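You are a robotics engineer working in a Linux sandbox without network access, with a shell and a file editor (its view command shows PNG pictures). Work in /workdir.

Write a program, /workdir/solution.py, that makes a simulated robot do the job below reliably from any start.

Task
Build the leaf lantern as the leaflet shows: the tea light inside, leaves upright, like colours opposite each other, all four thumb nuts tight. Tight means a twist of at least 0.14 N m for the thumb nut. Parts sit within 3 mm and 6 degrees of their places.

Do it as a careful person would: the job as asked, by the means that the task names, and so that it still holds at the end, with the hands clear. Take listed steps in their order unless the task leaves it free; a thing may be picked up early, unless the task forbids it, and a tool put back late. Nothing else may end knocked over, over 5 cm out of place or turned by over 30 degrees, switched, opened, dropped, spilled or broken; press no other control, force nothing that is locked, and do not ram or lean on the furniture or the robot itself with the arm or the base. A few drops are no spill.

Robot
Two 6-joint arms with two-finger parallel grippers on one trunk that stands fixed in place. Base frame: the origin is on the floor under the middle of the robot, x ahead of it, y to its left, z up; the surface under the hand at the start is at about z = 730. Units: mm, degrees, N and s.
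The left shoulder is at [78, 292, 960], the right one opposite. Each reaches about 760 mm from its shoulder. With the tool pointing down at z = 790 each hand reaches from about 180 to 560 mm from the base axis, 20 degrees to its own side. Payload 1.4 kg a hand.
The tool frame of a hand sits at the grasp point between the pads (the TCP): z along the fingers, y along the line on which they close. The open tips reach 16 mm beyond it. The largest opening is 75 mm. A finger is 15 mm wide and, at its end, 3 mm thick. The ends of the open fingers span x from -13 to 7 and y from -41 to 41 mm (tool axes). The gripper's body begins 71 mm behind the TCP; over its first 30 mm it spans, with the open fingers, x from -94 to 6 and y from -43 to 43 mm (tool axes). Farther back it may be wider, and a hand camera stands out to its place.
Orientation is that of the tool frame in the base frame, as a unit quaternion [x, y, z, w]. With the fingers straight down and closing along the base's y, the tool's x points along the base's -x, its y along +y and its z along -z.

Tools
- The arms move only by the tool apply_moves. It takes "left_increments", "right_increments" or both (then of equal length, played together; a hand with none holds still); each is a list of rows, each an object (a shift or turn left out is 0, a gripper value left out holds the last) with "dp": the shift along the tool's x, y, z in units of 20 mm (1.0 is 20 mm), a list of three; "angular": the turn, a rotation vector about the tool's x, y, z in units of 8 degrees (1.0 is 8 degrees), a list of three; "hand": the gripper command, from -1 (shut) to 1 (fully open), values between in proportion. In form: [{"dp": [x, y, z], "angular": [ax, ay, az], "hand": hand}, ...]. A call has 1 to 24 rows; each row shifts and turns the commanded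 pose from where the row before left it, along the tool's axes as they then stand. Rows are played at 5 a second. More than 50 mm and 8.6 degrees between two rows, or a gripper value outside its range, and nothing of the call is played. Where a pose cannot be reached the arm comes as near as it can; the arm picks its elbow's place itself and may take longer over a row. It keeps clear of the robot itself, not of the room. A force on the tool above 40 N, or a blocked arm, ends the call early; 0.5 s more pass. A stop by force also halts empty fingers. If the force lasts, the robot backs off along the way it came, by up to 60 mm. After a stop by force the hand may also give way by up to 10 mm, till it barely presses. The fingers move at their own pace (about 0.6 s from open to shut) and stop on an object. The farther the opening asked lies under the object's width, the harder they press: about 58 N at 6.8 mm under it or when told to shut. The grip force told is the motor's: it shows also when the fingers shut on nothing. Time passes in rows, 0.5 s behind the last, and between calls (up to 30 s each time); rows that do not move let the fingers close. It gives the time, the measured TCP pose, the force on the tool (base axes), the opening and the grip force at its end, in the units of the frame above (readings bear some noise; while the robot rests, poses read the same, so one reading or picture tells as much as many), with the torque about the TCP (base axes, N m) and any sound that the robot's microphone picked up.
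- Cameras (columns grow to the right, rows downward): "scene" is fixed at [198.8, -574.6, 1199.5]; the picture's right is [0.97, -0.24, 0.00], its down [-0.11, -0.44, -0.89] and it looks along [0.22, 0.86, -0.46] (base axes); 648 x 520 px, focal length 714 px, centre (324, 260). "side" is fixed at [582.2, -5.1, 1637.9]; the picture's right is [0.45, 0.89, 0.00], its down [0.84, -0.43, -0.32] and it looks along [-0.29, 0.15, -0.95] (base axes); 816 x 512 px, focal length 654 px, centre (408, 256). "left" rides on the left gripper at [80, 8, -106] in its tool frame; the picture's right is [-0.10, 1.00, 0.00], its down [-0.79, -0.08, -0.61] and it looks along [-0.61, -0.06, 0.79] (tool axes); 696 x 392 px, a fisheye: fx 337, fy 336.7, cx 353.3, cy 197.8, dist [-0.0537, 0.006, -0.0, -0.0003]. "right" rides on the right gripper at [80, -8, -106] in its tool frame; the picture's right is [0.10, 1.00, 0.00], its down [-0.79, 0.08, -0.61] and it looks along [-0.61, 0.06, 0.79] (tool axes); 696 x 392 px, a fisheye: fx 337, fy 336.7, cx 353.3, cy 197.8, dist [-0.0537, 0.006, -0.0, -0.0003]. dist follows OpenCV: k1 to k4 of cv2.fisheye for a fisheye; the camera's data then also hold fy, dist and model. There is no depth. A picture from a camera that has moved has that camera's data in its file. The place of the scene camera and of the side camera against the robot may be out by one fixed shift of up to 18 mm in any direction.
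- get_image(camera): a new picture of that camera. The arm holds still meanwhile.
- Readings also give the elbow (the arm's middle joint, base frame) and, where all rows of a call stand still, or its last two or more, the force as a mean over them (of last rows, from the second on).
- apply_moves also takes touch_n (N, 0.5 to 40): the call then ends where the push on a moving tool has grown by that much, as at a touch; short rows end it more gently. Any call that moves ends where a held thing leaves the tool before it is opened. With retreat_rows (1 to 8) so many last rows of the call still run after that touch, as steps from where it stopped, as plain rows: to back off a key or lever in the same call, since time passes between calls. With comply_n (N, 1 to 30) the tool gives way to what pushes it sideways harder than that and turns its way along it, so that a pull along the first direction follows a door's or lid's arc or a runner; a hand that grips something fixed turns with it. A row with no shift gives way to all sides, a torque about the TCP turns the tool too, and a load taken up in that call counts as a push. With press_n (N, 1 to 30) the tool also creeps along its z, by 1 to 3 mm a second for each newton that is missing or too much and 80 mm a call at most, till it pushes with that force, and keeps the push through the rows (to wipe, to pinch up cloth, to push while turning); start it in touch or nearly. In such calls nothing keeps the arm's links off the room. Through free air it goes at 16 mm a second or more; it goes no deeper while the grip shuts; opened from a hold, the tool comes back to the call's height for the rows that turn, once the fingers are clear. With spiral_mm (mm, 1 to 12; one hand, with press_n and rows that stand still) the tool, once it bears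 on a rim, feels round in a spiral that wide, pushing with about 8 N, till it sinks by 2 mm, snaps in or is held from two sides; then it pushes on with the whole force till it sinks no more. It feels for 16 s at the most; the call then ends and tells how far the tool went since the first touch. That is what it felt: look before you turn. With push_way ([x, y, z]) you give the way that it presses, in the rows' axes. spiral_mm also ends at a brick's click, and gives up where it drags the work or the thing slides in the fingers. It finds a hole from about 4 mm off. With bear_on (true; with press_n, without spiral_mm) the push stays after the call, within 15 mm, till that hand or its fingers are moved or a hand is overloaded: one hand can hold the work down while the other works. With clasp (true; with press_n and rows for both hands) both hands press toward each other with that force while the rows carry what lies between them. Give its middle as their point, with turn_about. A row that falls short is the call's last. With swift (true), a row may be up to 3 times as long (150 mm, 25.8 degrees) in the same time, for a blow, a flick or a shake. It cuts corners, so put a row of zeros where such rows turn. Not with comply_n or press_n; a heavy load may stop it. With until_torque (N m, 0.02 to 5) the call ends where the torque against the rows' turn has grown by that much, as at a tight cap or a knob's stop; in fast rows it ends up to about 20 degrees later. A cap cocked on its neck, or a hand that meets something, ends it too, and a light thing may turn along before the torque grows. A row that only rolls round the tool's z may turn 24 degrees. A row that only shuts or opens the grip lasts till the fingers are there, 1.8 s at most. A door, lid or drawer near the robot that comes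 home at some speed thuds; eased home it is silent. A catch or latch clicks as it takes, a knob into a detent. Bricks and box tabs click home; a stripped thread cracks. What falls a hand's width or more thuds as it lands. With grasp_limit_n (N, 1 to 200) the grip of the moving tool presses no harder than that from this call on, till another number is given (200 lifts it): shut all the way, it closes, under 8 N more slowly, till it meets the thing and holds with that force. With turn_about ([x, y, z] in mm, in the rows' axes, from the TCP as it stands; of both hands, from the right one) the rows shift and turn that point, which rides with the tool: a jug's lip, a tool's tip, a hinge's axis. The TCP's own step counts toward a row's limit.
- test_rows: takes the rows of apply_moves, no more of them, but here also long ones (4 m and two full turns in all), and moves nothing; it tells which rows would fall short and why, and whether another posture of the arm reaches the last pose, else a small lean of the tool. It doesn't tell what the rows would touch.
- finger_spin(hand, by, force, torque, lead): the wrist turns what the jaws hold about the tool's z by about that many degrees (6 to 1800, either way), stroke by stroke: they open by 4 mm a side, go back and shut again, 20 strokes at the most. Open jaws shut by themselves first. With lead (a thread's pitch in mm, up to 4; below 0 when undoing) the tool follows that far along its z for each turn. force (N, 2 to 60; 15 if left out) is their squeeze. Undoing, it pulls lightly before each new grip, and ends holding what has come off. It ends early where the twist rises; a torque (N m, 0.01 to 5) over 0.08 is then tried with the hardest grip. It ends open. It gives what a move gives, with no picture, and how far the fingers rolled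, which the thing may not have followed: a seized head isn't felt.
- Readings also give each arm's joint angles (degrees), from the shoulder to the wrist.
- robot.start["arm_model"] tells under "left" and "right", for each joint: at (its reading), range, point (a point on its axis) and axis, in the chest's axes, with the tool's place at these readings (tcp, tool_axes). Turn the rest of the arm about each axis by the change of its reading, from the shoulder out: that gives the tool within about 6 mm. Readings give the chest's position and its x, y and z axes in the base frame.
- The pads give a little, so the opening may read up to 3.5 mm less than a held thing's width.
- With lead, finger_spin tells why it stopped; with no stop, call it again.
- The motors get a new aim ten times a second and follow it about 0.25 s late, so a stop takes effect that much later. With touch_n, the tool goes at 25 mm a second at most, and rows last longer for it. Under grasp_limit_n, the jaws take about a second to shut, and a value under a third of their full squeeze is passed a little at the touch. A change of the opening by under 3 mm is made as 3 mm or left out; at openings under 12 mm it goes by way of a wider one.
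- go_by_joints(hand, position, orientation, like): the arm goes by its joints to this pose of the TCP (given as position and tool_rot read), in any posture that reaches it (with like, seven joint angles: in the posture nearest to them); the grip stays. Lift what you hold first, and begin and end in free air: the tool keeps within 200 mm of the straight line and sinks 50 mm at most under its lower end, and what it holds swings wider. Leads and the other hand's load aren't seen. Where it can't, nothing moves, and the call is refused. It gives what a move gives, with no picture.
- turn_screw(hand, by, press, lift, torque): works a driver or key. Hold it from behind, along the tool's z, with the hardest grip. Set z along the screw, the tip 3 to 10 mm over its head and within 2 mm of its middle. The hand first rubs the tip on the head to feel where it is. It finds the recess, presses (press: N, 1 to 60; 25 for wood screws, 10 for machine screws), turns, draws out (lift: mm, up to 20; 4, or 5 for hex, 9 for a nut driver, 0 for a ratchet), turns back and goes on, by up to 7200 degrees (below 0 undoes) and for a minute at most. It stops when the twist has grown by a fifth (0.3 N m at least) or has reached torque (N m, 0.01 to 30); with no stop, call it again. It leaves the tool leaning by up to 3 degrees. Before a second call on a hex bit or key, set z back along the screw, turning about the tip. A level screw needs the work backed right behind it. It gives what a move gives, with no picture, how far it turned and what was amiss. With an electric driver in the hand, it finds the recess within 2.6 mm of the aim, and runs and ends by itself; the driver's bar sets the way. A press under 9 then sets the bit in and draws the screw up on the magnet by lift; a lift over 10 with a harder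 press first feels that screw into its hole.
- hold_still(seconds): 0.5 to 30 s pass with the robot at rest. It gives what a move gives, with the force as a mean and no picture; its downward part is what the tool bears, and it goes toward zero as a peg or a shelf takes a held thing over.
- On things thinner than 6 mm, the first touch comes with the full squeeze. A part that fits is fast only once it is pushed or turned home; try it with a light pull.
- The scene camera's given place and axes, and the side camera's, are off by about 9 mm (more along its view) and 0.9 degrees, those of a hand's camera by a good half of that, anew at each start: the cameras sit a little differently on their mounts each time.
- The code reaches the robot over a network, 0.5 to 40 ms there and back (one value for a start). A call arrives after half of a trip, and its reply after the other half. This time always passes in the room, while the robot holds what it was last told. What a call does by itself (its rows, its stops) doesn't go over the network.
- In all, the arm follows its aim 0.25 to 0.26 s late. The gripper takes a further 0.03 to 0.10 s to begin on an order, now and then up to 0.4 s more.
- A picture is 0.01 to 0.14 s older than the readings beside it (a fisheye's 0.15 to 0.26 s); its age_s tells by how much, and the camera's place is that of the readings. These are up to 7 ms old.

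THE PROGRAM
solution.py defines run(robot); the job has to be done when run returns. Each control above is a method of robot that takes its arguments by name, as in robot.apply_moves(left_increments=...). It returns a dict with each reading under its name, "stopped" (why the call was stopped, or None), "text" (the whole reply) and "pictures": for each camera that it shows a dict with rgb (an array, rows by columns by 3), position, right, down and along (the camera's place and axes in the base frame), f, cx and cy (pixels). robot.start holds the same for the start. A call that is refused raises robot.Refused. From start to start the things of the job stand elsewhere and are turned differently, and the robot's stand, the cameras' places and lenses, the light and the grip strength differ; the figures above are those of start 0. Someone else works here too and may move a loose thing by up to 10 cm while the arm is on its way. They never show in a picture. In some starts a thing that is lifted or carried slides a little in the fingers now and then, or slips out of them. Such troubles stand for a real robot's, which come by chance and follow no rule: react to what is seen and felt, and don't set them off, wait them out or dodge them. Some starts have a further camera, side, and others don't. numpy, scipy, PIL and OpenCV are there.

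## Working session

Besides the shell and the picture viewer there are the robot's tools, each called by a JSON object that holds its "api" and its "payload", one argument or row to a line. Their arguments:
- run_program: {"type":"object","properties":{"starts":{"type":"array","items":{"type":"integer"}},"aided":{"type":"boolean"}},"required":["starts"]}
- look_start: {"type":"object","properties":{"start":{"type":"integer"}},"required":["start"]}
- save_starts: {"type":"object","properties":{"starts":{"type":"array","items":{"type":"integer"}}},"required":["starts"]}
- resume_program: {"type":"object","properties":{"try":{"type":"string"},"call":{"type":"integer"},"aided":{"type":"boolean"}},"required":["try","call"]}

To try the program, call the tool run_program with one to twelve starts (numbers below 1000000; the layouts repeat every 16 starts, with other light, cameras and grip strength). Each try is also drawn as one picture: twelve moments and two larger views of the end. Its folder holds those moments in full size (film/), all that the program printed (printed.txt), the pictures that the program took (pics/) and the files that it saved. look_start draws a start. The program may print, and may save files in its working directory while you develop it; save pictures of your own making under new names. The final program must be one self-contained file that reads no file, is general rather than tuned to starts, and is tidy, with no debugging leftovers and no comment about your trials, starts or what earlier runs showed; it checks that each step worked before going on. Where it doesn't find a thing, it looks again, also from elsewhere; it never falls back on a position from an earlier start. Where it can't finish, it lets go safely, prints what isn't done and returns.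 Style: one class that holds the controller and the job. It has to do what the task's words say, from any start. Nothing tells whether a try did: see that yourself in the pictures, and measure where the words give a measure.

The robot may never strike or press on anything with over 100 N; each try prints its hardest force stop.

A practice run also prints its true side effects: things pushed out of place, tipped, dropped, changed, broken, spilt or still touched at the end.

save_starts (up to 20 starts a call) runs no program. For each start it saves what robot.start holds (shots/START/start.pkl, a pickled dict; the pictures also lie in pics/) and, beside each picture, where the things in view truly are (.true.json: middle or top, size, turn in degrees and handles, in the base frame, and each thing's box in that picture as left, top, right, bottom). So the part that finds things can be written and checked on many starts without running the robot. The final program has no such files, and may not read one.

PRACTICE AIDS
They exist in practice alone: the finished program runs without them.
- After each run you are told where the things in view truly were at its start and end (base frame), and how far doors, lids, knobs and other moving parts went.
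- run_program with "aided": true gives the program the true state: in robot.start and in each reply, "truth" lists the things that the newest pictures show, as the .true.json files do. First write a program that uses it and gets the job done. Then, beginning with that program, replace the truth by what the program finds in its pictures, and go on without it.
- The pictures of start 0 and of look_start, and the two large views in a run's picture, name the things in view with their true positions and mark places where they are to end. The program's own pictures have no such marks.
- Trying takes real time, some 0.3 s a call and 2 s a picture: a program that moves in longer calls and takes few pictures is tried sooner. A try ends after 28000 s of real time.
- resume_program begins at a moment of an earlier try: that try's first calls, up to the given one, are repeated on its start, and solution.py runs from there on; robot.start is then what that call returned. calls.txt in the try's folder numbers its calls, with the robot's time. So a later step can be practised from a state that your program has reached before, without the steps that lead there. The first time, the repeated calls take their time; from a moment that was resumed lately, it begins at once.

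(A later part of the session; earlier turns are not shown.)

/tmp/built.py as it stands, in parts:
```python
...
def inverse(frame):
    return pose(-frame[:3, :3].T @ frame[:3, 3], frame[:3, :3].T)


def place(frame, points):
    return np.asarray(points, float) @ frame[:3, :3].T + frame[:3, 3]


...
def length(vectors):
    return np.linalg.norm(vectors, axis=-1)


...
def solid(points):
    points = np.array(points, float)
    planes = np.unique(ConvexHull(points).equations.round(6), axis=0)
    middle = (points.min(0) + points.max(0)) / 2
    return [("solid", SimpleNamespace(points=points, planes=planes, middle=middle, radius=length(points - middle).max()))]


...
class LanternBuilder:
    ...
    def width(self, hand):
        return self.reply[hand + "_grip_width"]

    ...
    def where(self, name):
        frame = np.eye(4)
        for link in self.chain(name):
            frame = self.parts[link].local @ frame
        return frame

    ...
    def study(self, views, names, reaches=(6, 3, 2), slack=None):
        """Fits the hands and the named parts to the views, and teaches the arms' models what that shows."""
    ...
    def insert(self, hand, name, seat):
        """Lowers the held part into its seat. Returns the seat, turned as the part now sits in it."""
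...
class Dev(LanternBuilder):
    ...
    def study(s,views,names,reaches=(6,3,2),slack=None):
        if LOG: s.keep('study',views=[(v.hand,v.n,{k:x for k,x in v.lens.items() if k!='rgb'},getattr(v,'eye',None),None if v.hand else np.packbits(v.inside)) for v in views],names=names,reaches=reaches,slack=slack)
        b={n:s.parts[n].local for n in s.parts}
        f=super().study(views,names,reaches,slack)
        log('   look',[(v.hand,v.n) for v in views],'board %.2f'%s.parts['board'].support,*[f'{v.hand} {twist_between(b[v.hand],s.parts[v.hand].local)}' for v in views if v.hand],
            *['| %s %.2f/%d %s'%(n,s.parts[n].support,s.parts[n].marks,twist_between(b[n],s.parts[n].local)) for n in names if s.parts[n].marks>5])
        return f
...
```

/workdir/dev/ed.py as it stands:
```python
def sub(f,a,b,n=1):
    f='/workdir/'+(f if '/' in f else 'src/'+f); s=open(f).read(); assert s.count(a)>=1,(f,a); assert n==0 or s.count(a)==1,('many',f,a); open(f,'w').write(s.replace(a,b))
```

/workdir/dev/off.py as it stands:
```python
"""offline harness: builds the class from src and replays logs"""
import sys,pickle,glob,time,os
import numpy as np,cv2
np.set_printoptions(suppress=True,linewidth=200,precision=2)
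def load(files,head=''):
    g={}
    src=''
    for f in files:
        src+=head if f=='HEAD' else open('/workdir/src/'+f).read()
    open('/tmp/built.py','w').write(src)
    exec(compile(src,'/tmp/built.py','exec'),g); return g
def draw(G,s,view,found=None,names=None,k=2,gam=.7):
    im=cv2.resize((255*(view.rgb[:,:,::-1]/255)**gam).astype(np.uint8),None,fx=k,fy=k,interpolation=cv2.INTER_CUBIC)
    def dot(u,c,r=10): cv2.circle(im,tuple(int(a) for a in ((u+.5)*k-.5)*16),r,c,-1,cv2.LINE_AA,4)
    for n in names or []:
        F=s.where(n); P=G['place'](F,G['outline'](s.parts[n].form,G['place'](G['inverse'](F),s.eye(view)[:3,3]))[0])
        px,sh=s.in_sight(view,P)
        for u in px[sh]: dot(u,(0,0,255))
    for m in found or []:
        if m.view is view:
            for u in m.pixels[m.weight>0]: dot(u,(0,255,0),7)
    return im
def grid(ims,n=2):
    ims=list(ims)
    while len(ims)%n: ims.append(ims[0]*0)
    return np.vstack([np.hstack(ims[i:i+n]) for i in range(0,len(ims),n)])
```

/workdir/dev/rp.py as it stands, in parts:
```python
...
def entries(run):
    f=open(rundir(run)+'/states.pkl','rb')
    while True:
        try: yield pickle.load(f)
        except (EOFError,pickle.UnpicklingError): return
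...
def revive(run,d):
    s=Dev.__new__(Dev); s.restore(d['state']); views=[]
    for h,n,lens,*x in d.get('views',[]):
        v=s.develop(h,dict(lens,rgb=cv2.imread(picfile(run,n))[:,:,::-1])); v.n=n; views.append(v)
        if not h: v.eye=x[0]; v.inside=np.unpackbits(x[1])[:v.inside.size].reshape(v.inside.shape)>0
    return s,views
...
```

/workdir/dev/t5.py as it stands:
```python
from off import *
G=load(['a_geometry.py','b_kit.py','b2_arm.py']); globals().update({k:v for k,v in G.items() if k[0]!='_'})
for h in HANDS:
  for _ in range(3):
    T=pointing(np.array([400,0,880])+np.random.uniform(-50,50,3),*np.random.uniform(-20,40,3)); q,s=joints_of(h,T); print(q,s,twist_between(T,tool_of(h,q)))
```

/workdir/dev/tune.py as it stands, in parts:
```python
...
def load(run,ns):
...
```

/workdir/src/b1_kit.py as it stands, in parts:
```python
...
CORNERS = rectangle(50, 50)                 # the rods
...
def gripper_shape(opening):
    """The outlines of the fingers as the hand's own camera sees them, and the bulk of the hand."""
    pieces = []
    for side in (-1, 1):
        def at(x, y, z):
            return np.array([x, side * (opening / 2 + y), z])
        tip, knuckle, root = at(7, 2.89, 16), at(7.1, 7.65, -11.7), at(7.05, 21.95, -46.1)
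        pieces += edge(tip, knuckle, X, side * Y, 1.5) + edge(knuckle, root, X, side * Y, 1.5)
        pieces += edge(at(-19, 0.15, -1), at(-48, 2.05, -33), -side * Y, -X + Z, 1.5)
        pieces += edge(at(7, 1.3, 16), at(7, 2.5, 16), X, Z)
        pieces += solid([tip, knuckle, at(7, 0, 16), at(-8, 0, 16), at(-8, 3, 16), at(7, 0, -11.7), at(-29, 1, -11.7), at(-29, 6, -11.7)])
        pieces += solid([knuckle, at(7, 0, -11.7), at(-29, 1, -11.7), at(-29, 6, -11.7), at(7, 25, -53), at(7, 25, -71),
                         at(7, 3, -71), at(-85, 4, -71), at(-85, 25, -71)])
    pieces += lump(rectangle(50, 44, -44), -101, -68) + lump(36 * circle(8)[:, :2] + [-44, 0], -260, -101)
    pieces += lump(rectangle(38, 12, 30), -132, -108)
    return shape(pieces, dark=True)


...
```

```bash
cd /workdir; cat src/h_handle.py src/i_nuts.py src/j_job.py src/z_run.py
```

```text
    # ------------------------------------------------------------------------ taking and putting

    def stand_by(self, hand, work):
        """Sets the hand to watch the lantern, if there is a place for it clear of the other one's work."""
        goal, self.arms[hand].watching = self.lookout(hand, work), False
        if goal is not None:
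            if length(twist_between(goal, self.where(hand))) > 12:
                self.travel(hand, goal, 75)
            self.arms[hand].watching = True

    def watch(self, hand, name, reaches=(6, 3, 2), give=1.0):
        """A look at the part and at the lantern. Returns whether the part is seen where it is thought to be."""
        part, base = self.parts[name], self.parts["base"]
        near = length((self.where(name) - self.where("base"))[:2, 3]) < 120
        views = [self.snap(other) for other in ([hand, OTHER[hand]] if near and self.arms[OTHER[hand]].watching else [hand])]
        names = list(dict.fromkeys([name, *self.family("base")]))
        self.study(views, names, reaches, {name: give * np.array(part.slack)})
        share, marks = self.agreement("base")
        if share < 0.6 and marks > 60 and not base.parent:
            guesses = [nudged(base.local, [*shift, 0, 0, yaw]) for yaw in (0, -6, 6) for shift in [(0, 0, 0), *(7 * circle(4))]]
            found = self.candidates([self.freeze(copy(view)) for view in views], self.lantern_stance(), base.local[:3, 3], 120, 120)
            guesses += [upright([*frame[:2, 3], base.local[2, 3]], yaw_of(base.local) + wrap(yaw_of(frame) - yaw_of(base.local), 90))
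                        for _, frame in found[:4]]
            self.regain(views, "base", guesses)
            self.study(views, names)
        if part.parent in HANDS and self.agreement(name)[0] < 0.6:
            down = inverse(self.where(hand))[:3, :3] @ -Z
            self.regain(views, name, [pose(PAD + drop * down, turn(angle * Y)) @ pose(-PAD) @ part.local
                                      for drop in (0, 4, 8, 13) for angle in (0, -7, 7, -15, 15)])
            self.study(views, names)
        return self.agreement(name)[0] > 0.45

    def lantern_stance(self):
        return KINDS["lantern" if "roof" in self.family("base") else "base"].stances[0]

    def steer(self, hand, goal, within=0.7):
        """Short moves until the readings put the hand at the goal. Returns whether any was needed."""
        for count in range(4):
            error = twist_between(goal, self.where(hand))
            if length(error[:3] * np.sqrt(1 - 0.85 * goal[2, :3] ** 2)) < within and length(error[3:]) < 1.2 * within:
                break
            self.correct(hand, goal, 0.8 if length(error) < 4 else 1.0)
        return count > 0

    def close_on(self, hand, name, squeeze=FULL_SQUEEZE):
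        kind = self.parts[name].kind
        self.set_opening(hand, 0, grasp_limit_n=squeeze)
        if not -min(3, 0.6 * kind.width) < self.width(hand) - kind.width < 4.5:
            self.set_opening(hand, kind.opening)
            raise self.Trouble(f"the fingers did not close on the {kind.title}")

    def pick(self, hand, name, grip):
        """Grips the part where it is seen, and lifts it."""
        part, arm = self.parts[name], self.arms[hand]
        self.make_room(hand, [self.where(name) @ grip])
        self.travel(hand, shifted(self.where(name) @ grip, part.kind.rise * Z), part.kind.opening)
        for share, give, reaches in ((1, 3, (12, 6, 3, 2)), (0.45, 1, (6, 3, 2))):
            if share < 1:
                self.correct(hand, shifted(self.where(name) @ grip, share * part.kind.rise * Z))
            if not self.watch(hand, name, reaches, give):
                self.lose(name, "is not where it was")
        self.correct(hand, self.where(name) @ grip, pace=12)
        self.watch(hand, name)
        self.steer(hand, self.where(name) @ grip, 1.0)
        askew = abs(grip[2, 1]) > 0.03
        self.close_on(hand, name, 10 if askew else FULL_SQUEEZE)
        part.rest = None
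        self.watch(hand, name)
        self.attach(name, hand)
        part.slack, arm.load, arm.held_width = IN_GRIP, name, min(self.width(hand), part.kind.width)
        if part.kind.lift:
            self.go(hand, shifted(self.where(hand), part.kind.lift * Z), pace=15)
            if askew:
                self.run_rows(hand, [], grasp_limit_n=FULL_SQUEEZE)
                part.local = inverse(squared(inverse(part.local)))
            self.watch(hand, name, give=2)

    def offset(self, name, seat):
        return twist_between(self.seat_pose(seat), self.where(name))

    def over(self, name, seat, shift):
        """Pose of the hand that has its part so far from the seat."""
        return self.seat_pose(seat) @ pose(shift) @ inverse(self.parts[name].local)

    def line_up(self, hand, name, seat, shift, within=0.7):
        """Brings the held part there by sight."""
        for attempt in range(4):
            if not self.steer(hand, self.over(name, seat, shift), within) and attempt:
                break
            self.watch(hand, name)

    def insert(self, hand, name, seat):
        """Lowers the held part into its seat. Returns the seat, turned as the part now sits in it."""
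        part = self.parts[name]
        strain, spin = self.best_turn(hand, name, inverse(part.local), seat, self.skylines(name), part.kind.release)
        seat = copy(seat)
        seat.frame = seat.frame @ spin
        work = [self.over(name, seat, height * Z) for height in (0, seat.hover)]
        self.make_room(hand, work)
        self.travel(hand, work[1])
        if seat.parent and not self.arms[OTHER[hand]].watching:
            self.stand_by(OTHER[hand], work)
        self.watch(hand, name, (10, 6, 3, 2), 2)
        for trial in [(0, 0, 0), (0, 0, 0), *(0.8 * circle(5))]:
            self.line_up(hand, name, seat, trial + (seat.entry + 3) * Z, 0.7 if seat.parent else 2)
            push = self.offset(name, seat)[2] - max(seat.entry - 6, -2)
            self.run_rows(hand, [shifted(self.arms[hand].aim, -push * Z)], pace=3)
            self.watch(hand, name)
            if self.offset(name, seat)[2] < max(seat.entry - 3, 1.7):
                break
            self.go(hand, self.over(name, seat, (seat.entry + 5) * Z))
        else:
            raise self.Trouble(f"the {part.kind.title} does not go in")
        for height in (80, 45, 18, 6, -2):
            if height < seat.entry - 8:
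                self.correct(hand, self.over(name, seat, height * Z), pace=8 if height > 0 else 3)
                self.watch(hand, name)
        return seat

    def let_go(self, hand, name, seat):
        """Opens the fingers, sees where the part stays, and draws the hand out."""
        part, self.arms[hand].load = self.parts[name], None
        self.set_opening(hand, part.kind.release)
        self.attach(name, seat.parent)
        if seat.parent:
            part.slack, part.rest = SEATED, seat.frame
        else:
            part.slack = TIPPED if name == "base" else FLAT
            part.local = upright([*part.local[:2, 3], seat.frame[2, 3]], yaw_of(part.local))
        self.watch(hand, name)
        self.back_off(hand)

    def back_off(self, hand):
        """Raises the hand until it is clear of everything, or as far as it reaches."""
        here, bulk, skyline = self.where(hand), self.bulk(hand, self.width(hand)), self.skyline(10, floor=28)
        for height in range(0, 160, 5):
            if self.headroom(bulk, [shifted(here, height * Z)], skyline) > 10 or self.reach(hand, [shifted(here, (height + 5) * Z)]) < 2:
                break
        if height:
            self.go(hand, shifted(here, height * Z), pace=20)

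    def set_aside(self, name, onward=None):
        plan, spot = self.plan_aside(name, onward)
        self.pick(plan.hand, name, plan.grip)
        self.let_go(plan.hand, name, self.insert(plan.hand, name, spot))

    def fetch(self, names, seat):
        """Takes whichever of these parts goes best to the seat; by way of a free spot where no grip suits both ends."""
        for hand, arm in self.arms.items():
            if arm.load:
                return hand, arm.load
        for name in list(self.missing):
            self.search(name)
        for _ in range(2):
            best = SimpleNamespace(cost=np.inf, hand=None)
            for name in names:
                best = min(best, self.plan(name, seat, best.cost), key=lambda plan: plan.cost)
            if best.hand:
                work = [shifted(best.goal, share * seat.hover * Z) for share in (0, 0.5, 1)]
                self.stand_by(OTHER[best.hand], work + [shifted(self.where(best.name) @ best.grip, height * Z) for height in (0, 60)])
                self.pick(best.hand, best.name, best.grip)
                return best.hand, best.name
            self.set_aside(min(names, key=lambda name: self.ease(name, self.where(name), self.skylines(name))), seat)
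        raise self.Trouble(f"no hand can take the {self.parts[names[0]].kind.title} to its place")

    def shift_base(self, site):
        """Slides the bare base by a rod, or carries the closed lantern by its collar just clear of the board, to the site."""
        base, target = self.parts["base"], seat(site, hover=30, parent=None)
        hand = base.parent
        if not hand:
            plan = self.plan("base", target)
            if not plan.hand:
                raise self.Trouble(f"no hand can move the {base.kind.title}")
            hand = plan.hand
            self.make_room(hand, [self.where("base") @ plan.grip, plan.goal])
            self.pick(hand, "base", plan.grip)
        start = upright([*self.where("base")[:2, 3], 0], yaw_of(self.where("base")))
        count = int(length(twist_between(start, site)) / 40) + 1
        for step in range(count):
            frame = shifted(between(start, site, (step + 1) / count), base.kind.lift * Z)
            self.correct(hand, frame @ inverse(base.local), pace=8, swing=3)
            self.watch(hand, "base")
        if base.kind.lift:
            self.line_up(hand, "base", target, 4 * Z, 0.9)
            self.run_rows(hand, [shifted(self.arms[hand].aim, -9 * Z)], pace=3)
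        self.let_go(hand, "base", target)

    # ------------------------------------------------------------------------ turning the nuts

    def rod_axis(self, name, height=None):
        """A frame on the rod that bears the nut, square with the base, at the nut's foot or at that height."""
        x, y, z = self.parts[name].local[:3, 3]
        return self.where("base") @ pose([50 * np.sign(x), 50 * np.sign(y), z if height is None else height])

    def round_rod(self, hand, axis, grip, first, last, step, lead=0.0):
        """Aims that take the hand round the rod from the first yaw to the last."""
        yaws = np.linspace(first, last, int(abs(last - first) / step) + 2)
        return [self.reading_for(hand, axis @ upright(lead * (yaw - first) / 360 * Z, yaw) @ grip) for yaw in yaws]

    def stroke(self, hand, axis, grip, first, last, step, press, torque):
        """Turns the gripped nut, bearing down so that the lantern stays put. Returns whether its twist ended the stroke."""
        aims = self.round_rod(hand, axis, grip, first, last, step, PITCH)
        pressed = [shifted(aim, -press * Z) for aim in aims]
        return self.run_rows(hand, pressed + aims[-1:], rest=0, swing=step + 0.4, until_torque=torque, swift=step > 8)

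    def start_nut(self, hand, name, seat):
        """Gives the nut that has just been set on its rod a first turn, and leaves it there."""
        part, grip = self.parts[name], inverse(self.parts[name].local)
        self.stroke(hand, self.seat_pose(seat), grip, 0, -seat.sweep, 7.5, 3, 0.15)
        self.arms[hand].load = None
        self.set_opening(hand, part.kind.release)
        part.parent, part.local, part.slack = "base", seat.frame, ON_ROD
        self.watch(hand, name)
        self.back_off(hand)

    def tighten(self, name):
        """Runs a nut down its rod, stroke by stroke, and twists it tight."""
        part = self.parts[name]
        hand, grip, first, last = self.plan_stroke(name)

        def axis():
            return self.rod_axis(name, max(part.local[2, 3], NUT_DOWN + 1.5))
        self.make_room(hand, [axis() @ upright([0, 0, 0], yaw) @ grip for yaw in np.linspace(first, last, 7)])
        self.travel(hand, axis() @ upright(25 * Z, first) @ grip, part.kind.release)
        self.arms[OTHER[hand]].watching, snug = False, False
        for _ in range(int(10 * 360 / (first - last)) + 3):
            if not self.watch(hand, name, (8, 4, 2)):
                raise self.Trouble("the thumb nut is not seen on its rod")
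            if length(twist_between(axis() @ upright([0, 0, 0], first) @ grip, self.where(hand))[:3]) > 6:
                self.correct(hand, axis() @ upright([0, 0, 0], first) @ grip, pace=12)
                self.watch(hand, name)
            self.steer(hand, axis() @ upright([0, 0, 0], first) @ grip, 1.2)
            self.close_on(hand, name)
            before, left = self.where("base"), part.local[2, 3] - NUT_DOWN
            if snug:
                stopped = self.stroke(hand, axis(), grip, first, max(last, first - 30), 2, 9, 0.25)
            else:
                stopped = self.stroke(hand, axis(), grip, first, last, 12 if left > 1.5 else 8, 5, 0.15)
            self.set_opening(hand, part.kind.release)
            if stopped or snug:
                self.watch(hand, name, (8, 4, 2))
                turned = twist_between(before, self.where("base"))[5] < -4
                if snug and (stopped or turned):
                    self.tight.add(name)
                    part.rest = part.local = pose([*part.local[:2, 3], NUT_DOWN])
                    self.back_off(hand)
                    return
                snug = part.local[2, 3] - NUT_DOWN < 1.2
            middle = (first + last) / 2
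            now = middle + wrap(yaw_of(inverse(axis()) @ self.where(hand) @ inverse(grip)) - middle)
            self.run_rows(hand, self.round_rod(hand, axis(), grip, now, first, 16), swing=17, swift=True)
        raise self.Trouble("the thumb nut does not come tight")

    # ------------------------------------------------------------------------ the job

    def attempt(self, step, *arguments):
        """Does a step; after any trouble, frees the hands from the work and begins the step anew."""
        for tries_left in range(5, -1, -1):
            try:
                return step(*arguments)
            except self.Trouble:
                if not tries_left:
                    raise
                self.recover()

    def recover(self):
        for hand, arm in self.arms.items():
            if not arm.load and self.width(hand) < 10:
                self.set_opening(hand, 22)
            if arm.load != "base":
                self.back_off(hand)

    def waiting(self, names):
        """Those of the parts that are not yet built in."""
        return [name for name in names if name not in self.family("base")]

    def install(self, names, seat):
        """Builds one of these parts in at the seat."""
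        hand, name = self.fetch(self.waiting(names), seat)
        seat = self.insert(hand, name, seat)
        if name in NUTS:
            self.start_nut(hand, name, seat)
        else:
            self.let_go(hand, name, seat)
        return name

    def clear_site(self):
        """Moves what lies in the way of the base, or would be too close beside the lantern to be taken."""
        for name in list(self.missing):
            self.search(name)
        moving = length(self.site - self.where("base")).max() > 15
        for name in self.loose():
            if moving and self.in_lane([name], self.site) or self.ease(name, self.where(name), self.surroundings(name, self.site)) > 14:
                self.set_aside(name)

    def bring_to(self, site):
        error = twist_between(site, self.where("base"))
        if self.parts["base"].parent or length(error[:2]) > 2 or abs(error[5]) > 3:
            self.shift_base(site)

    def build(self):
        self.survey()
        self.site = self.choose_site()
        if "light" in self.parts and self.plan("light", LIGHT_SEAT, 15).hand:
            self.attempt(self.install, ["light"], LIGHT_SEAT)
        self.attempt(self.clear_site)
        self.attempt(self.bring_to, self.site)
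        if self.waiting(["light"]):
            self.attempt(self.install, ["light"], LIGHT_SEAT)
        for place_for_post in POST_SEATS:
            self.attempt(self.install, POSTS, place_for_post)
        first = self.attempt(self.install, PANES, PANE_SEATS[0])
        alike = [name for name in PANES if (name in self.red) == (first in self.red)]
        for place_for_pane in PANE_SEATS[1:3]:
            self.attempt(self.install, [name for name in PANES if name not in alike], place_for_pane)
        self.attempt(self.install, alike, PANE_SEATS[3])
        self.attempt(self.install, ["roof"], ROOF_PLACE)
        for place_for_nut in NUT_SEATS:
            self.attempt(self.tighten, self.attempt(self.install, NUTS, place_for_nut))
        self.parts["base"].kind = KINDS["lantern"]
        self.attempt(self.bring_to, pose(MAT))
        self.attempt(self.install, ["dome"], DOME_SEAT)
        for hand in HANDS:
            self.park(hand)


def run(robot):
    LanternBuilder(robot).build()
```

```bash
cd /workdir; cat dev/devmix.py dev/mk.sh dev/x8.py dev/dry.py dev/lg.sh dev/l2.sh dev/nl.sh dev/rp.py dev/ed.py
```

```text
# ======== dev only
import pickle, time
np.set_printoptions(suppress=True,linewidth=220,precision=2)
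LOG=open('log.txt','a') if __name__!='off' else None
def log(*a):
    if LOG: print(*a,file=LOG,flush=True)
class Spy:
    def __init__(s,robot): s._r=robot; s.n=0; s.start=robot.start; s.Refused=robot.Refused; s.truth=robot.start.get('truth')
    def __getattr__(s,k):
        f=getattr(s._r,k)
        def g(**kw):
            r=f(**kw); s.n+=1
            if r.get('truth'): s.truth=r['truth']
            if k!='get_image':
                h='left' if ('left_increments' in kw or kw.get('hand')=='left') else 'right'
                o={a:b for a,b in kw.items() if 'increments' not in a}
                log(f'  #{s.n}',k,h,len(kw.get(h+'_increments',[])),o,'t',r.get('clock'),'w',r.get(h+'_grip_width'),'F',r.get(h+'_force'),'T',r.get(h+'_torque'),(r.get('stopped') or '')[:260],{a:b for a,b in r.items() if a not in s.start and 'mean' not in a and 'allow' not in a and a!='truth' and 'stopped' not in a } or '')
            return r
        return g
class Dev(LanternBuilder):
    def state(s):
        def pk(parts): return {n:dict({k:v for k,v in vars(p).items() if k not in('form','kind')},kind=next((k for k in KINDS if KINDS[k] is p.kind),None)) for n,p in parts.items()}
        return dict(parts=pk(s.parts),missing=pk(s.missing),arms=s.arms,reply={k:v for k,v in s.reply.items() if k not in('pictures','text','truth')},
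                    rest={k:v for k,v in vars(s).items() if k not in('parts','arms','reply','robot','missing')})
    def restore(s,st):
        forms=dict(boar=board_shape,room=room_shape,plat=platform_shape)
        s.arms=st['arms']; s.reply=st['reply']; vars(s).update(st['rest'])
        def un(parts):
            out={}
            for n,p in parts.items():
                if n=='z': continue
                k=KINDS.get(p.get('kind') or n.rstrip('0123'))
                out[n]=SimpleNamespace(**dict(p,kind=k),form=gripper_shape(s.arms[n].opening) if n in HANDS else k.form if k else forms[n[:4]]())
            return out
        s.parts=un(st['parts']); s.missing=un(st.get('missing',{}))
    def keep(s,tag,**kw):
        with open('states.pkl','ab') as f: pickle.dump(dict(tag=tag,n=s.robot.n,state=s.state(),**kw),f)
    def run_rows(s,hand,aims,*a,**k):
        A=s.arms[hand]; b=(A.aim,s.reading(hand))
        try: return super().run_rows(hand,aims,*a,**k)
        finally:
            with open('moves.pkl','ab') as f: pickle.dump((s.robot.n,hand,*b,A.aim,s.reading(hand),s.reply[hand+'_force'],s.reply[hand+'_joint angles']),f)
    def snap(s,hand):
        v=super().snap(hand); v.n=s.robot.n; return v
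    def study(s,views,names,reaches=(6,3,2),slack=None):
        if LOG: s.keep('study',views=[(v.hand,v.n,{k:x for k,x in v.lens.items() if k!='rgb'},getattr(v,'eye',None),None if v.hand else np.packbits(v.inside)) for v in views],names=names,reaches=reaches,slack=slack)
        b={n:s.parts[n].local for n in s.parts}
        f=super().study(views,names,reaches,slack)
        log('   look',[(v.hand,v.n) for v in views],'board %.2f'%s.parts['board'].support,*[f'{v.hand} {twist_between(b[v.hand],s.parts[v.hand].local)}' for v in views if v.hand],
            *['| %s %.2f/%d %s'%(n,s.parts[n].support,s.parts[n].marks,twist_between(b[n],s.parts[n].local)) for n in names if s.parts[n].marks>5])
        return f
    def resume(s,run,n):
        f=open(f'/workdir/runs/{run}/states.pkl','rb')
        while True:
            d=pickle.load(f)
            if d['tag']=='mark' and d['n']==n: break
        s.restore(d['state']); s.robot.n=n
        s.note(s.robot.start)
    def mark(s,t=''):
        s.keep('mark'); log('== MARK',s.robot.n,t,'t=%.0f'%s.reply['clock']); print(t,s.robot.n,end='; ')
    def attempt(s,step,*a):
        def g(*a):
            try: return step(*a)
            except s.Trouble as e: log('!! TROUBLE',s.robot.n,e); print('[!%d %s]'%(s.robot.n,str(e)[:70]),end=' '); raise
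        r=super().attempt(g,*a); s.mark(r if isinstance(r,str) else getattr(step,'__name__','')[:5]); return r
    def survey(s):
        super().survey(); log('missing',list(s.missing),'red',s.red,*[f'{n} {brief(s.where(n))};' for n in s.parts]); s.mark('survey')

def brief(a):
    if isinstance(a,np.ndarray) and a.shape==(4,4): return f'<{a[:3,3]} z{a[:3,2]} yaw {yaw_of(a):.0f}>'
    if isinstance(a,SimpleNamespace) and hasattr(a,'cost'): return '{'+' '.join(f'{k}={brief(v)}' for k,v in vars(a).items())+'}'
    if isinstance(a,(list,tuple)): return '['+' '.join(brief(x) for x in a[:6])+']'
    if isinstance(a,SimpleNamespace) and hasattr(a,'entry'): return 'seat'+brief(a.frame)
    if callable(a) or isinstance(a,SimpleNamespace): return '.'
    if isinstance(a,float): return '%.2f'%a
    return str(a)[:80]
def trace(name,pre=True,post=False):
    f=getattr(LanternBuilder,name,None)
    if f is None: return
    def g(s,*a,**k):
        if pre: log('>>',name,*map(brief,a),*[f'{x}={brief(y)}' for x,y in k.items()])
        t=time.time(); r=f(s,*a,**k)
        if post: log('<<',name,*([] if pre else [x for x in a if isinstance(x,str)]),brief(r),'%.1fs'%(time.time()-t))
        return r
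    g.__name__=name; setattr(Dev,name,g)
for n in 'pick insert let_go line_up lose install search shift_base set_aside fetch tighten stroke start_nut recover clear_site travel back_off'.split(): trace(n)
for n in 'plan offset lookout locate choose_site plan_aside plan_stroke regain'.split(): trace(n,False,True)
def guarded(fn):
    def run(robot):
        s=Dev(Spy(robot)); t=time.time()
        try: fn(s)
        except Exception as e:
            import traceback; log(traceback.format_exc()); print('EXC',s.robot.n,repr(e)[:200])
        print('%.0f s real, %.0f cpu'%(time.time()-t,time.process_time()))
    return run
#!/bin/sh
# usage: mk.sh [dev experiment file]   (no argument: clean build)
cd /workdir
if [ -n "$1" ]; then cat $(ls src/[a-y]*.py | sort) dev/devmix.py "$@" > solution.py; else cat $(ls src/*.py | sort) > solution.py; fi
python -m py_compile solution.py

@guarded
def run(s):
    s.build()
"""kinematic dry run of the planners: dry.py layout..."""
from rp import *
import json
class Fake:
    def __init__(s,start): s.start=start; s.n=0
def truth_of(L):
    T={}
    for f in glob.glob(f'/workdir/shots/{L}/pics/*.true.json'):
        d=json.load(open(f))
        for t in (d if isinstance(d,list) else d['things']): T[(t['name'],tuple(t['centre']))]=t
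    return list(T.values())
class Dry(Dev):
    def keep(s,*a,**k): pass
    def mark(s,t=''): pass
    def survey(s): pass
    def run_rows(s,hand,aims,opening=None,**k):
        A=s.arms[hand]; r=dict(s.reply)
        for a in aims:
            m=joints_of(hand,a)[1]
            if m<0: print('   REACH',hand,'%.0f'%m,brief(a))
        if aims: A.aim=aims[-1]; r[hand+'_position']=A.aim[:3,3]; r[hand+'_tool_rot']=Rotation.from_matrix(A.aim[:3,:3]).as_quat()
        if opening is not None: r[hand+'_grip_width']=opening
        s.note(r)
        return bool(k.get('until_torque'))
    def close_on(s,hand,name,*a): s.set_opening(hand,s.parts[name].kind.width)
    def watch(s,hand,name,*a,**k):
        if name in NUTS and s.parts[name].parent=='base': s.parts[name].local=pose([*s.parts[name].local[:2,3],NUT_DOWN])
        return True
    def pick(s,hand,name,grip):
        s.out.append(f"{name}:{hand[0]}{lean_of(grip@np.diag([-1,1,-1,1])):.0f}"+(f"r{np.degrees(grip[2,1]):.0f}" if abs(grip[2,1])>.01 else '')); super().pick(hand,name,grip)
    def set_aside(s,*a): s.out.append('ASIDE'); super().set_aside(*a)
    def lookout(s,*a):
        r=super().lookout(*a)
        if r is None: s.out.append('(blind)')
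        return r
    def plan_stroke(s,n):
        r=super().plan_stroke(n); s.out.append(f"[{r[0][0]}{r[2]-r[3]:.0f}]"); return r
    def choose_site(s):
        r=super().choose_site(); s.out.append(f"site{place(inverse(s.where('platform')),r[:3,3])[:2].round()} board{r[:2,3].round()}"); return r
    def attempt(s,step,*a):
        try: return step(*a)
        except s.Trouble as e: s.out.append('TROUBLE '+str(e)); raise
def make(L):
    st=pickle.load(open(f'/workdir/shots/{L}/start.pkl','rb')); s=Dry(Fake(st)); s.out=[]; tr=truth_of(L)
    o=np.array([*{0:(350,122),7:(350,122),1:(450,-28),2:(450,-28),3:(400,22),4:(400,-28),13:(400,-28),5:(500,22),6:(350,-28),8:(450,22),9:(400,72),10:(450,122),11:(500,-78),12:(500,-28),15:(500,-28),14:(350,22)}[int(L)%16],739.])
    for h in HANDS:
        s.arms[h].mount=inverse(s.reading(h))@camera_pose(st['pictures'][h]); s.run_rows(h,[mirrored(h,*REST)],75)
    s.lay_out(pose(o)); k=0; s.red={'pane0','pane3'}
    for t in tr:
        p=np.r_[(t['centre']-o)[:2],0]; n={'battery tea light':'light','lantern dome':'dome','lantern roof':'roof','thumb nut':f'nut{k}'}.get(t['name'])
        k+=t['name']=='thumb nut'
        if n: s.parts[n]=s.missing.pop(n); s.parts[n].local=upright(p,t['yaw']); s.parts[n].slack=FLAT
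    for n in list(s.missing):
        s.out.append('guess '+n); s.parts[n]=s.missing.pop(n); s.parts[n].local=upright([-110,-130+40*len(s.missing),0]); s.parts[n].slack=FLAT
    return s,o
if __name__=='__main__':
    for L in sys.argv[1:]:
        s,o=make(L); t=time.time()
        try: s.build()
        except s.Trouble: pass
        print(L,o[:2],'%.0fs'%(time.time()-t),*s.out,flush=True)
#!/bin/sh
# lg.sh RUN FROM TO : compact log between call numbers
awk -v a=$2 -v b=$3 '/^  #/{n=substr($1,2)+0} n>=a&&n<=b' /workdir/runs/$1/log.txt | sed -E 's/apply_moves //; s/ \{\} / /; s/\[ +/[/g; s/ +/ /g; s/-?0\. /0 /g; s/-?0\.\]/0]/g; s/ T \[[^]]*\]//' | cut -c1-${4:-230}
#!/bin/sh
# l2.sh RUN FROM TO NAME : log with only that part and the base
sh /workdir/dev/lg.sh $1 $2 $3 1500 | grep -v -E '^<< plan |line_up' | python -c "
import sys,re
for l in sys.stdin:
    l=l.rstrip()
    if ' look ' in l:
        p=l.split('| '); m=re.findall(r\"'(\w)\w*', (\d+)\",p[0]); l=' L'+','.join(a+b for a,b in m)+' '+re.search(r'board \S+',p[0]).group(0)[6:]+' '+' '.join(q.strip() for q in p[1:] if q.split()[0] in '$4'.split(','))
    l=re.sub(r' t \S+','',l); l=re.sub(r\"\{'stops so far[^}]*\}\",'',l)
    print(l[:${5:-170}])
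"
#!/bin/sh
# compact nut log
sh /workdir/dev/lg.sh $1 $2 $3 900 | grep -E 'until_torque|look|MARK|TROUB|plan_stroke|regain' | sed -E 's/\| (post|pane|light|roof)[^|]*//g; s/ right \[[^]]*\]//; s/ left \[[^]]*\]//; s/\{.until_torque.: ([0-9.]*), .swift.: (.)[a-z]*\}/T\1\2/; s/stopped in (row [0-9]*) \([a-z ]*\): the torque.*/TORQUE \1/; s/look \[\(.(right|left)., ([0-9]*)\)[^]]*\]/L\2/' | cut -c1-150
"""replay looks: rp.py RUN OUT n[,zoom[,name]] ..."""
from off import *
import types
def build():
    src=''.join(open(f).read() for f in sorted(glob.glob('/workdir/src/[a-y]*.py')))+open('/workdir/dev/devmix.py').read()
    open('/tmp/built.py','w').write(src); g={'__name__':'off'}; exec(compile(src,'/tmp/built.py','exec'),g); return g
G=build(); globals().update({k:v for k,v in G.items() if k[0]!='_' and k not in('log',)})
def rundir(run): return f'/workdir/runs/{run}' if os.path.isdir(f'/workdir/runs/{run}') else sorted(glob.glob(f'/workdir/runs/{run}*'))[-1]
def entries(run):
    f=open(rundir(run)+'/states.pkl','rb')
    while True:
        try: yield pickle.load(f)
        except (EOFError,pickle.UnpicklingError): return
def picfile(run,n):
    R=rundir(run); calls=[int(l.split()[0]) for l in open(R+'/calls.txt') if 'get_image' in l]
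    pics=sorted([f for f in glob.glob(R+'/pics/*.png') if not os.path.basename(f).startswith('000_')],key=lambda f:int(os.path.basename(f).split('_')[0]))
    return dict(zip(calls[::-1],pics[::-1]))[n]
def revive(run,d):
    s=Dev.__new__(Dev); s.restore(d['state']); views=[]
    for h,n,lens,*x in d.get('views',[]):
        v=s.develop(h,dict(lens,rgb=cv2.imread(picfile(run,n))[:,:,::-1])); v.n=n; views.append(v)
        if not h: v.eye=x[0]; v.inside=np.unpackbits(x[1])[:v.inside.size].reshape(v.inside.shape)>0
    return s,views
def crop(s,v,found,names,k,centre=None,size=(700,440),gam=.6):
    im=draw(G,s,v,found,names,k,gam)
    if centre is None: return im
    u=(project(v.lens,place(inverse(s.eye(v)),centre))+.5)*k
    return cv2.getRectSubPix(im,size,(float(u[0]),float(u[1])))
if __name__=='__main__':
    run=sys.argv[1]; ims=[]; E={}
    for d in entries(run):
        for v in d.get('views',[]):
            if v[0]: E[v[1]]=d
    for a in sys.argv[3:]:
        a=a.split(','); n=min(k for k in E if k>=int(a[0])); d=E[n]; s,views=revive(run,d)
        f=s.study(views,d['names'],d['reaches'],d['slack']); v=[v for v in views if v.n==n][0]
        k=float(a[1]) if len(a)>1 else 1
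        c=place(s.where(a[2]),[0,0,float(a[3]) if len(a)>3 else 10]) if len(a)>2 else None
        im=crop(s,v,f if k>1.5 else None,[] if len(a)>4 else ['board']+d['names'],k,c)
        if c is None: im=cv2.resize(im,(700,440)) if k==1 else im
        cv2.putText(im,str(n),(5,25),0,.8,(0,0,255),2); ims.append(im)
    cv2.imwrite(sys.argv[2],grid(ims,2 if ims[0].shape[1]<800 else 1))
def sub(f,a,b,n=1):
    f='/workdir/'+(f if '/' in f else 'src/'+f); s=open(f).read(); assert s.count(a)>=1,(f,a); assert n==0 or s.count(a)==1,('many',f,a); open(f,'w').write(s.replace(a,b))
```

View /workdir/start0/pics/000_side.png

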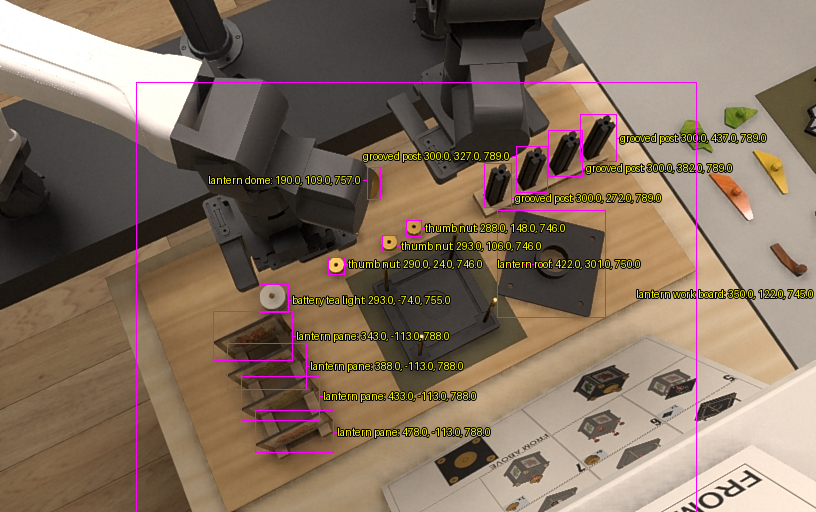

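```bash
cd /workdir; cat /tmp/t5.py | head -30; cat > /tmp/t6.py <<'E'
import sys; sys.path.insert(0,'/workdir/dev')
from rp import *
for run in ('020_start4','020_start12','020_start1','020_start6'):
    f=open(f'/workdir/runs/{run}/moves.pkl','rb'); R=[]
    while True:
        try: R.append(pickle.load(f))
        except EOFError: break
    L=np.array([np.r_[r[0],r[4][:3,3]-r[5][:3,3],r[6]] for r in R])
    print(run,len(L),'lead xy pct',np.percentile(length(L[:,1:3]),[50,90,99,100]),'z',np.percentile(L[:,3],[0,1,10,50,90,99,100]),'F',np.percentile(length(L[:,4:6]),[50,90,99,100]),np.percentile(L[:,6],[0,1,10,50,90,99,100]))
    for l in L[(length(L[:,1:3])>8)|(L[:,3]<-8)|(L[:,3]>12)][:14]: print('   ',l)
E
cd dev; python /tmp/t6.py; grep -h -o -E "board [0-9.]+" ../runs/020_start4/log.txt | awk '{print int($2*10)}' | sort | uniq -c
```

```text
import sys; sys.path.insert(0,'/workdir/dev')
from rp import *
run=sys.argv[1]; a,b=int(sys.argv[2]),int(sys.argv[3])
f=open(rundir(run)+'/moves.pkl','rb')
while True:
    try: n,h,a0,r0,a1,r1,F,J=pickle.load(f)
    except EOFError: break
    if a<=n<=b: print(n,h[0],'aim',(a1-a0)[:3,3],'read',(r1-r0)[:3,3],'lead',(a1-r1)[:3,3],turn_of(a1@inverse(r1)),F,'dq aim',(joints_of(h,a1)[0]-joints_of(h,a0)[0]).round(2),'lead q',(joints_of(h,a1)[0]-joints_of(h,r1)[0]).round(2))
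020_start4 580 lead xy pct [ 1.63  4.66 44.2  51.57] z [-21.55 -18.93  -1.67   0.12   2.91   5.42   7.11] F [1.78 3.96 6.11 7.14] [-4.4  -1.82 -1.    0.    1.3  22.54 24.4 ]
    [ 49.   -14.28  -8.35  -8.05  -1.2   -2.1   10.1 ]
    [ 50.   -17.86 -11.62 -10.52  -1.9   -2.4   11.6 ]
    [ 51.   -19.77 -13.6  -12.56  -2.5   -3.1   14.  ]
    [ 54.   -25.1  -16.78 -15.62  -4.    -3.9   16.1 ]
    [ 55.   -28.7  -19.36 -17.31  -3.3   -3.1   18.5 ]
    [ 56.   -32.2  -22.01 -18.63  -2.9   -3.7   20.3 ]
    [ 57.   -35.14 -24.23 -18.58  -4.2   -4.2   21.3 ]
    [ 60.   -36.02 -25.44 -18.88  -4.6   -3.2   23.1 ]
    [ 61.   -38.17 -26.36 -19.14  -3.9   -4.5   22.7 ]
    [ 62.   -36.55 -25.53 -19.49  -4.1   -4.1   22.5 ]
    [ 63.   -36.86 -26.39 -19.66  -5.4   -4.5   23.1 ]
    [ 66.   -37.24 -25.79 -19.78  -4.5   -4.5   23.2 ]
    [ 69.   -41.34 -27.79 -21.45  -4.4   -4.5   24.4 ]
    [ 72.   -42.24 -29.59 -21.55  -5.    -4.3   24.1 ]
020_start12 535 lead xy pct [ 2.16  9.62 46.08 54.31] z [-18.78 -16.14  -1.23   1.71  10.42  11.58  12.14] F [1.3  2.96 5.74 6.33] [-2.5  -1.93 -1.1   0.    4.52 23.3  25.2 ]
    [131.    -7.15  -4.53  -5.05  -0.7    0.6    7.2 ]
    [132.   -16.22  -8.74  -8.81  -2.4   -1.3   10.5 ]
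    [133.   -23.05 -12.68 -11.36  -3.4   -1.1   14.1 ]
    [134.   -29.92 -15.84 -13.43  -3.9   -1.7   18.1 ]
    [137.   -35.68 -18.15 -15.21  -5.5   -1.8   19.9 ]
    [138.   -40.47 -20.59 -16.26  -5.2   -2.2   21.5 ]
    [139.   -43.19 -21.64 -16.75  -4.5   -1.6   23.8 ]
    [140.   -41.3  -20.8  -15.49  -5.5   -1.9   22.8 ]
    [143.   -40.14 -20.22 -16.16  -5.9   -2.3   23.1 ]
    [144.   -41.17 -20.39 -15.55  -5.5   -2.4   23.3 ]
    [147.   -41.89 -20.44 -16.09  -4.4   -2.6   23.8 ]
    [148.   -41.43 -20.35 -16.56  -4.7   -2.5   23.7 ]
    [151.   -47.93 -23.65 -18.78  -3.8   -2.3   25.2 ]
    [154.   -49.13 -23.15 -17.78  -3.8   -3.4   24.8 ]
020_start1 83 lead xy pct [12.52 38.08 45.63 48.54] z [-25.1  -23.83 -19.43  -7.65   0.38   2.78   5.66] F [2.66 5.08 6.69 7.77] [-1.6  -1.35 -0.58  7.3  19.32 23.84 24.  ]
    [49.   -6.78 -5.88 -3.73 -2.1  -1.1   6.7 ]
    [50.   -8.67 -6.88 -5.42 -4.2  -0.7   7.2 ]
    [51.   -9.59 -8.04 -7.26 -5.6  -2.7   6.6 ]
    [ 54.   -13.43 -10.37  -9.72  -1.1   -1.8    9.2 ]
    [ 55.   -15.7  -12.21 -11.3   -2.    -1.5    9.8 ]
    [ 56.   -17.61 -13.76 -12.13  -0.9   -1.8   11.8 ]
    [ 57.   -19.08 -14.98 -12.83  -0.6   -2.    12.3 ]
    [ 60.   -22.14 -15.3  -15.19  -4.8   -2.4   14.7 ]
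    [ 61.   -23.66 -16.09 -16.43  -2.7   -3.6   16.1 ]
    [ 62.   -26.09 -17.33 -16.79  -2.5   -2.3   17.2 ]
    [ 63.   -27.84 -18.29 -17.29  -1.6   -1.3   16.7 ]
    [ 66.   -31.04 -18.85 -19.31  -2.1   -3.4   19.9 ]
    [ 67.   -32.42 -19.66 -20.17  -3.3   -3.4   21.5 ]
    [ 68.   -33.48 -20.5  -19.98  -2.5   -3.9   20.  ]
020_start6 24 lead xy pct [0.95 2.65 2.98 3.06] z [-1.4  -1.31 -0.44  0.15  1.59  2.23  2.3 ] F [1.32 2.35 2.74 2.78] [-0.3  -0.28 -0.07  0.3   1.    1.46  1.6 ]
     36 10
      3 4
      9 5
      3 6
      4 7
     13 8
    211 9
```

```bash
cd /workdir; ls runs; grep -n -i -E "left the tool|thud|slip" runs/*/log.txt runs/*/printed.txt 2>/dev/null | cut -c1-330 | head -20
```

```text
002_start0
003_start0
004_start14
004_start3
004_start6
004_start9
005_start6
006_start6
007_start6
008_start14
009_start14
010_start11
011_start22
011_start30
011_start6
012_start30
012_start6
013_start30
013_start6
014_start30
014_start6
015_start30
016_start30
017_start30
018_start30
019_start101
019_start105
019_start106
019_start108
019_start96
019_start98
020_start1
020_start12
020_start4
020_start6
runs/008_start14/log.txt:236:  #179 apply_moves left 16 {} t 163.8 w 0.0 F [-1.9, 1.2, -0.3] T [-0.04, -0.04, -0.05] stopped in row 9 (left hand): the held thing left the tool; the commanded pose is now the measured one {'heard': 'thud'}
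```

```bash
cd /workdir; sh dev/l2.sh 020_start4 36 52 light 200 | head -40; sh dev/l2.sh 020_start12 124 134 light 200 | head -30
```

```text
 #36 right 2 w 52.0 F [0.4, -0.4, 0.7]
 Lr37 0.77 light 0.65/68 [0.02 -0.12 0.06 -0.01 -0.17 0 ]
 #38 right 3 w 52.0 F [2.0, -0.3, 0.9]
 Lr39 0.88 light 0.78/69 [0.36 -0.32 -0.02 -0.01 0.02 0 ]
 #40 right 2 w 52.0 F [0.1, -0.2, -0.4]
 #41 right 1 {'grasp_limit_n': 200} w 34.8 F [-0.7, 1.3, -0.4]
 Lr42 0.85 light 0.88/50 [1.03 0.26 0.1 0.02 0.13 0 ]
 #43 right 4 w 34.8 F [0.5, -0.2, -0.9]
 Lr44 1.00 light 0.98/49 [-1.41 0.1 0.91 0.21 1.65 -0.07]
>> insert right light seat<[0 0 12.] z[0 0 1.] yaw 0>
>> travel right <[51.65 -1.03 154.24] z[0.36 0.09 -0.93] yaw -165>
 #45 right 19 w 34.8 F [1.5, 1.8, 0.5]
 Lr46,l47 0.94 light 0.92/82 [-1.21 -0.03 0.65 0.06 1. -0.03]
 #48 right 5 w 34.8 F [-3.7, -2.5, 7.0]
 #49 right 2 w 34.8 F [-1.2, -2.1, 10.1]
 #50 right 2 w 34.8 F [-1.9, -2.4, 11.6]
 #51 right 2 w 34.8 F [-2.5, -3.1, 14.0]
 Lr52,l53 0.69 light 0.74/76 [0.3 0.01 -0.08 0.17 -0.15 -0.06]
 #125 right 4 w 36.0 F [-0.3, -0.1, -1.5]
 Lr126 0.82 light 0.61/66 [0.17 -0.4 0.31 -1.76 -0.96 0.16]
>> insert right light seat<[0 0 12.] z[0 0 1.] yaw 0>
>> travel right <[-55.54 -31.92 154.74] z[0.24 0.28 -0.93] yaw -131>
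 #127 right 11 w 36.0 F [-2.0, -0.8, -1.0]
<< lookout left <[-187.73 103.2 197.09] z[0.35 -0.35 -0.87] yaw 135> 0.1s
>> travel left <[-187.73 103.2 197.09] z[0.35 -0.35 -0.87] yaw 135> 75
 #128 left 15 w 74.9 F [0.2, 0.2, 0.4]
 Lr129,l130 0.99 light 0.73/107 [0.73 -1.92 1.9 0.21 -1.12 0.42]
 #131 right 5 w 36.0 F [-0.7, 0.6, 7.2]
 #132 right 2 w 36.0 F [-2.4, -1.3, 10.5]
 #133 right 2 w 36.0 F [-3.4, -1.1, 14.1]
 #134 right 2 w 36.0 F [-3.9, -1.7, 18.1]
 Lr135,l136 0.70 light 0.54/98 [0.05 0.02 0.33 0.22 -0.15 0.07]
<< regain base False 0.7s
 Lr135,l136 0.71 light 0.57/98 [0.04 -0.16 0.25 0.06 -0.2 0.07]
<< regain light False 0.4s
 Lr135,l136 0.72 light 0.61/97 [0.06 -0.18 0.2 0.01 -0.27 0.09]
```

```bash
cd /workdir; cat > /tmp/e1.py <<'E'
import sys; sys.path.insert(0,'/workdir/dev')
from ed import sub
sub('b1_kit.py','''        pieces += solid([knuckle, at(7, 0, -11.7), at(-29, 1, -11.7), at(-29, 6, -11.7), at(7, 25, -53), at(7, 25, -71),
                         at(7, 3, -71), at(-85, 4, -71), at(-85, 25, -71)])
''','''        pieces += solid([knuckle, at(7, 0, -11.7), at(-29, 1, -11.7), at(-29, 6, -11.7), *(at(x, y, -51) for x in (-70, 7) for y in (3, 24))])
        pieces += solid([at(x, y, z) for x in (-94, 7) for y in (3, 25) for z in (-50, -71)])
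''')
E
python /tmp/e1.py; cat > /tmp/t7.py <<'E'
import sys; sys.path.insert(0,'/workdir/dev')
from rp import *
for run,ns in (('020_start4',(46,52,58,64)),('020_start12',(129,135,141)),('020_start1',(52,58,64))):
    for d in entries(run):
        if d['tag']=='study' and d['views'][0][1] in ns:
            s,views=revive(run,d); h=views[0].hand; s.study(views,d['names'],d['reaches'],d['slack'])
            T=inverse(s.where(h))@s.where('base')
            tips=place(T,np.c_[CORNERS,np.full(4,126)])
            print(run,d['views'][0][1],'light z %.1f'%(inverse(s.where('base'))@s.where('light'))[2,3],'w',s.width(h),*[t.round(0) for t in tips if -105<t[0]<20 and abs(t[1])<60])
E
cd dev; python /tmp/t7.py
```

```text
020_start4 46 light z 134.1 w 34.8 [-27. -59.  42.] [-52.  37.  52.]
020_start4 52 light z 21.8 w 34.8 [-90.  35. -52.]
020_start4 58 light z 18.8 w 34.8 [-91.  34. -56.] [ -2.  59. -94.]
020_start4 58 light z 19.4 w 34.8 [-91.  33. -55.] [ -2.  58. -93.]
020_start4 64 light z 18.0 w 34.8 [  19.  -37. -103.] [-94.  33. -55.] [ -5.  60. -93.]
020_start4 64 light z 18.0 w 34.8 [  19.  -37. -103.] [-94.  33. -55.] [ -6.  60. -93.]
020_start12 129 light z 132.7 w 36.0 [-49. -36.  48.]
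020_start12 135 light z 21.0 w 36.0 [  3. -57. -95.] [-85. -30. -57.]
020_start12 135 light z 21.2 w 36.0 [  3. -57. -95.] [-85. -31. -56.]
020_start12 135 light z 21.3 w 36.0 [  3. -57. -95.] [-86. -31. -56.]
020_start12 141 light z 17.3 w 36.0 [ -5. -57. -97.] [-93. -30. -60.]
020_start12 141 light z 17.2 w 36.0 [ -6. -57. -97.] [-94. -30. -59.]
020_start1 52 light z 21.7 w 34.6 [-90.  36. -51.]
020_start1 58 light z 21.1 w 34.6 [-90.  36. -51.]
020_start1 64 light z 21.1 w 34.6 [-90.  36. -51.]
```

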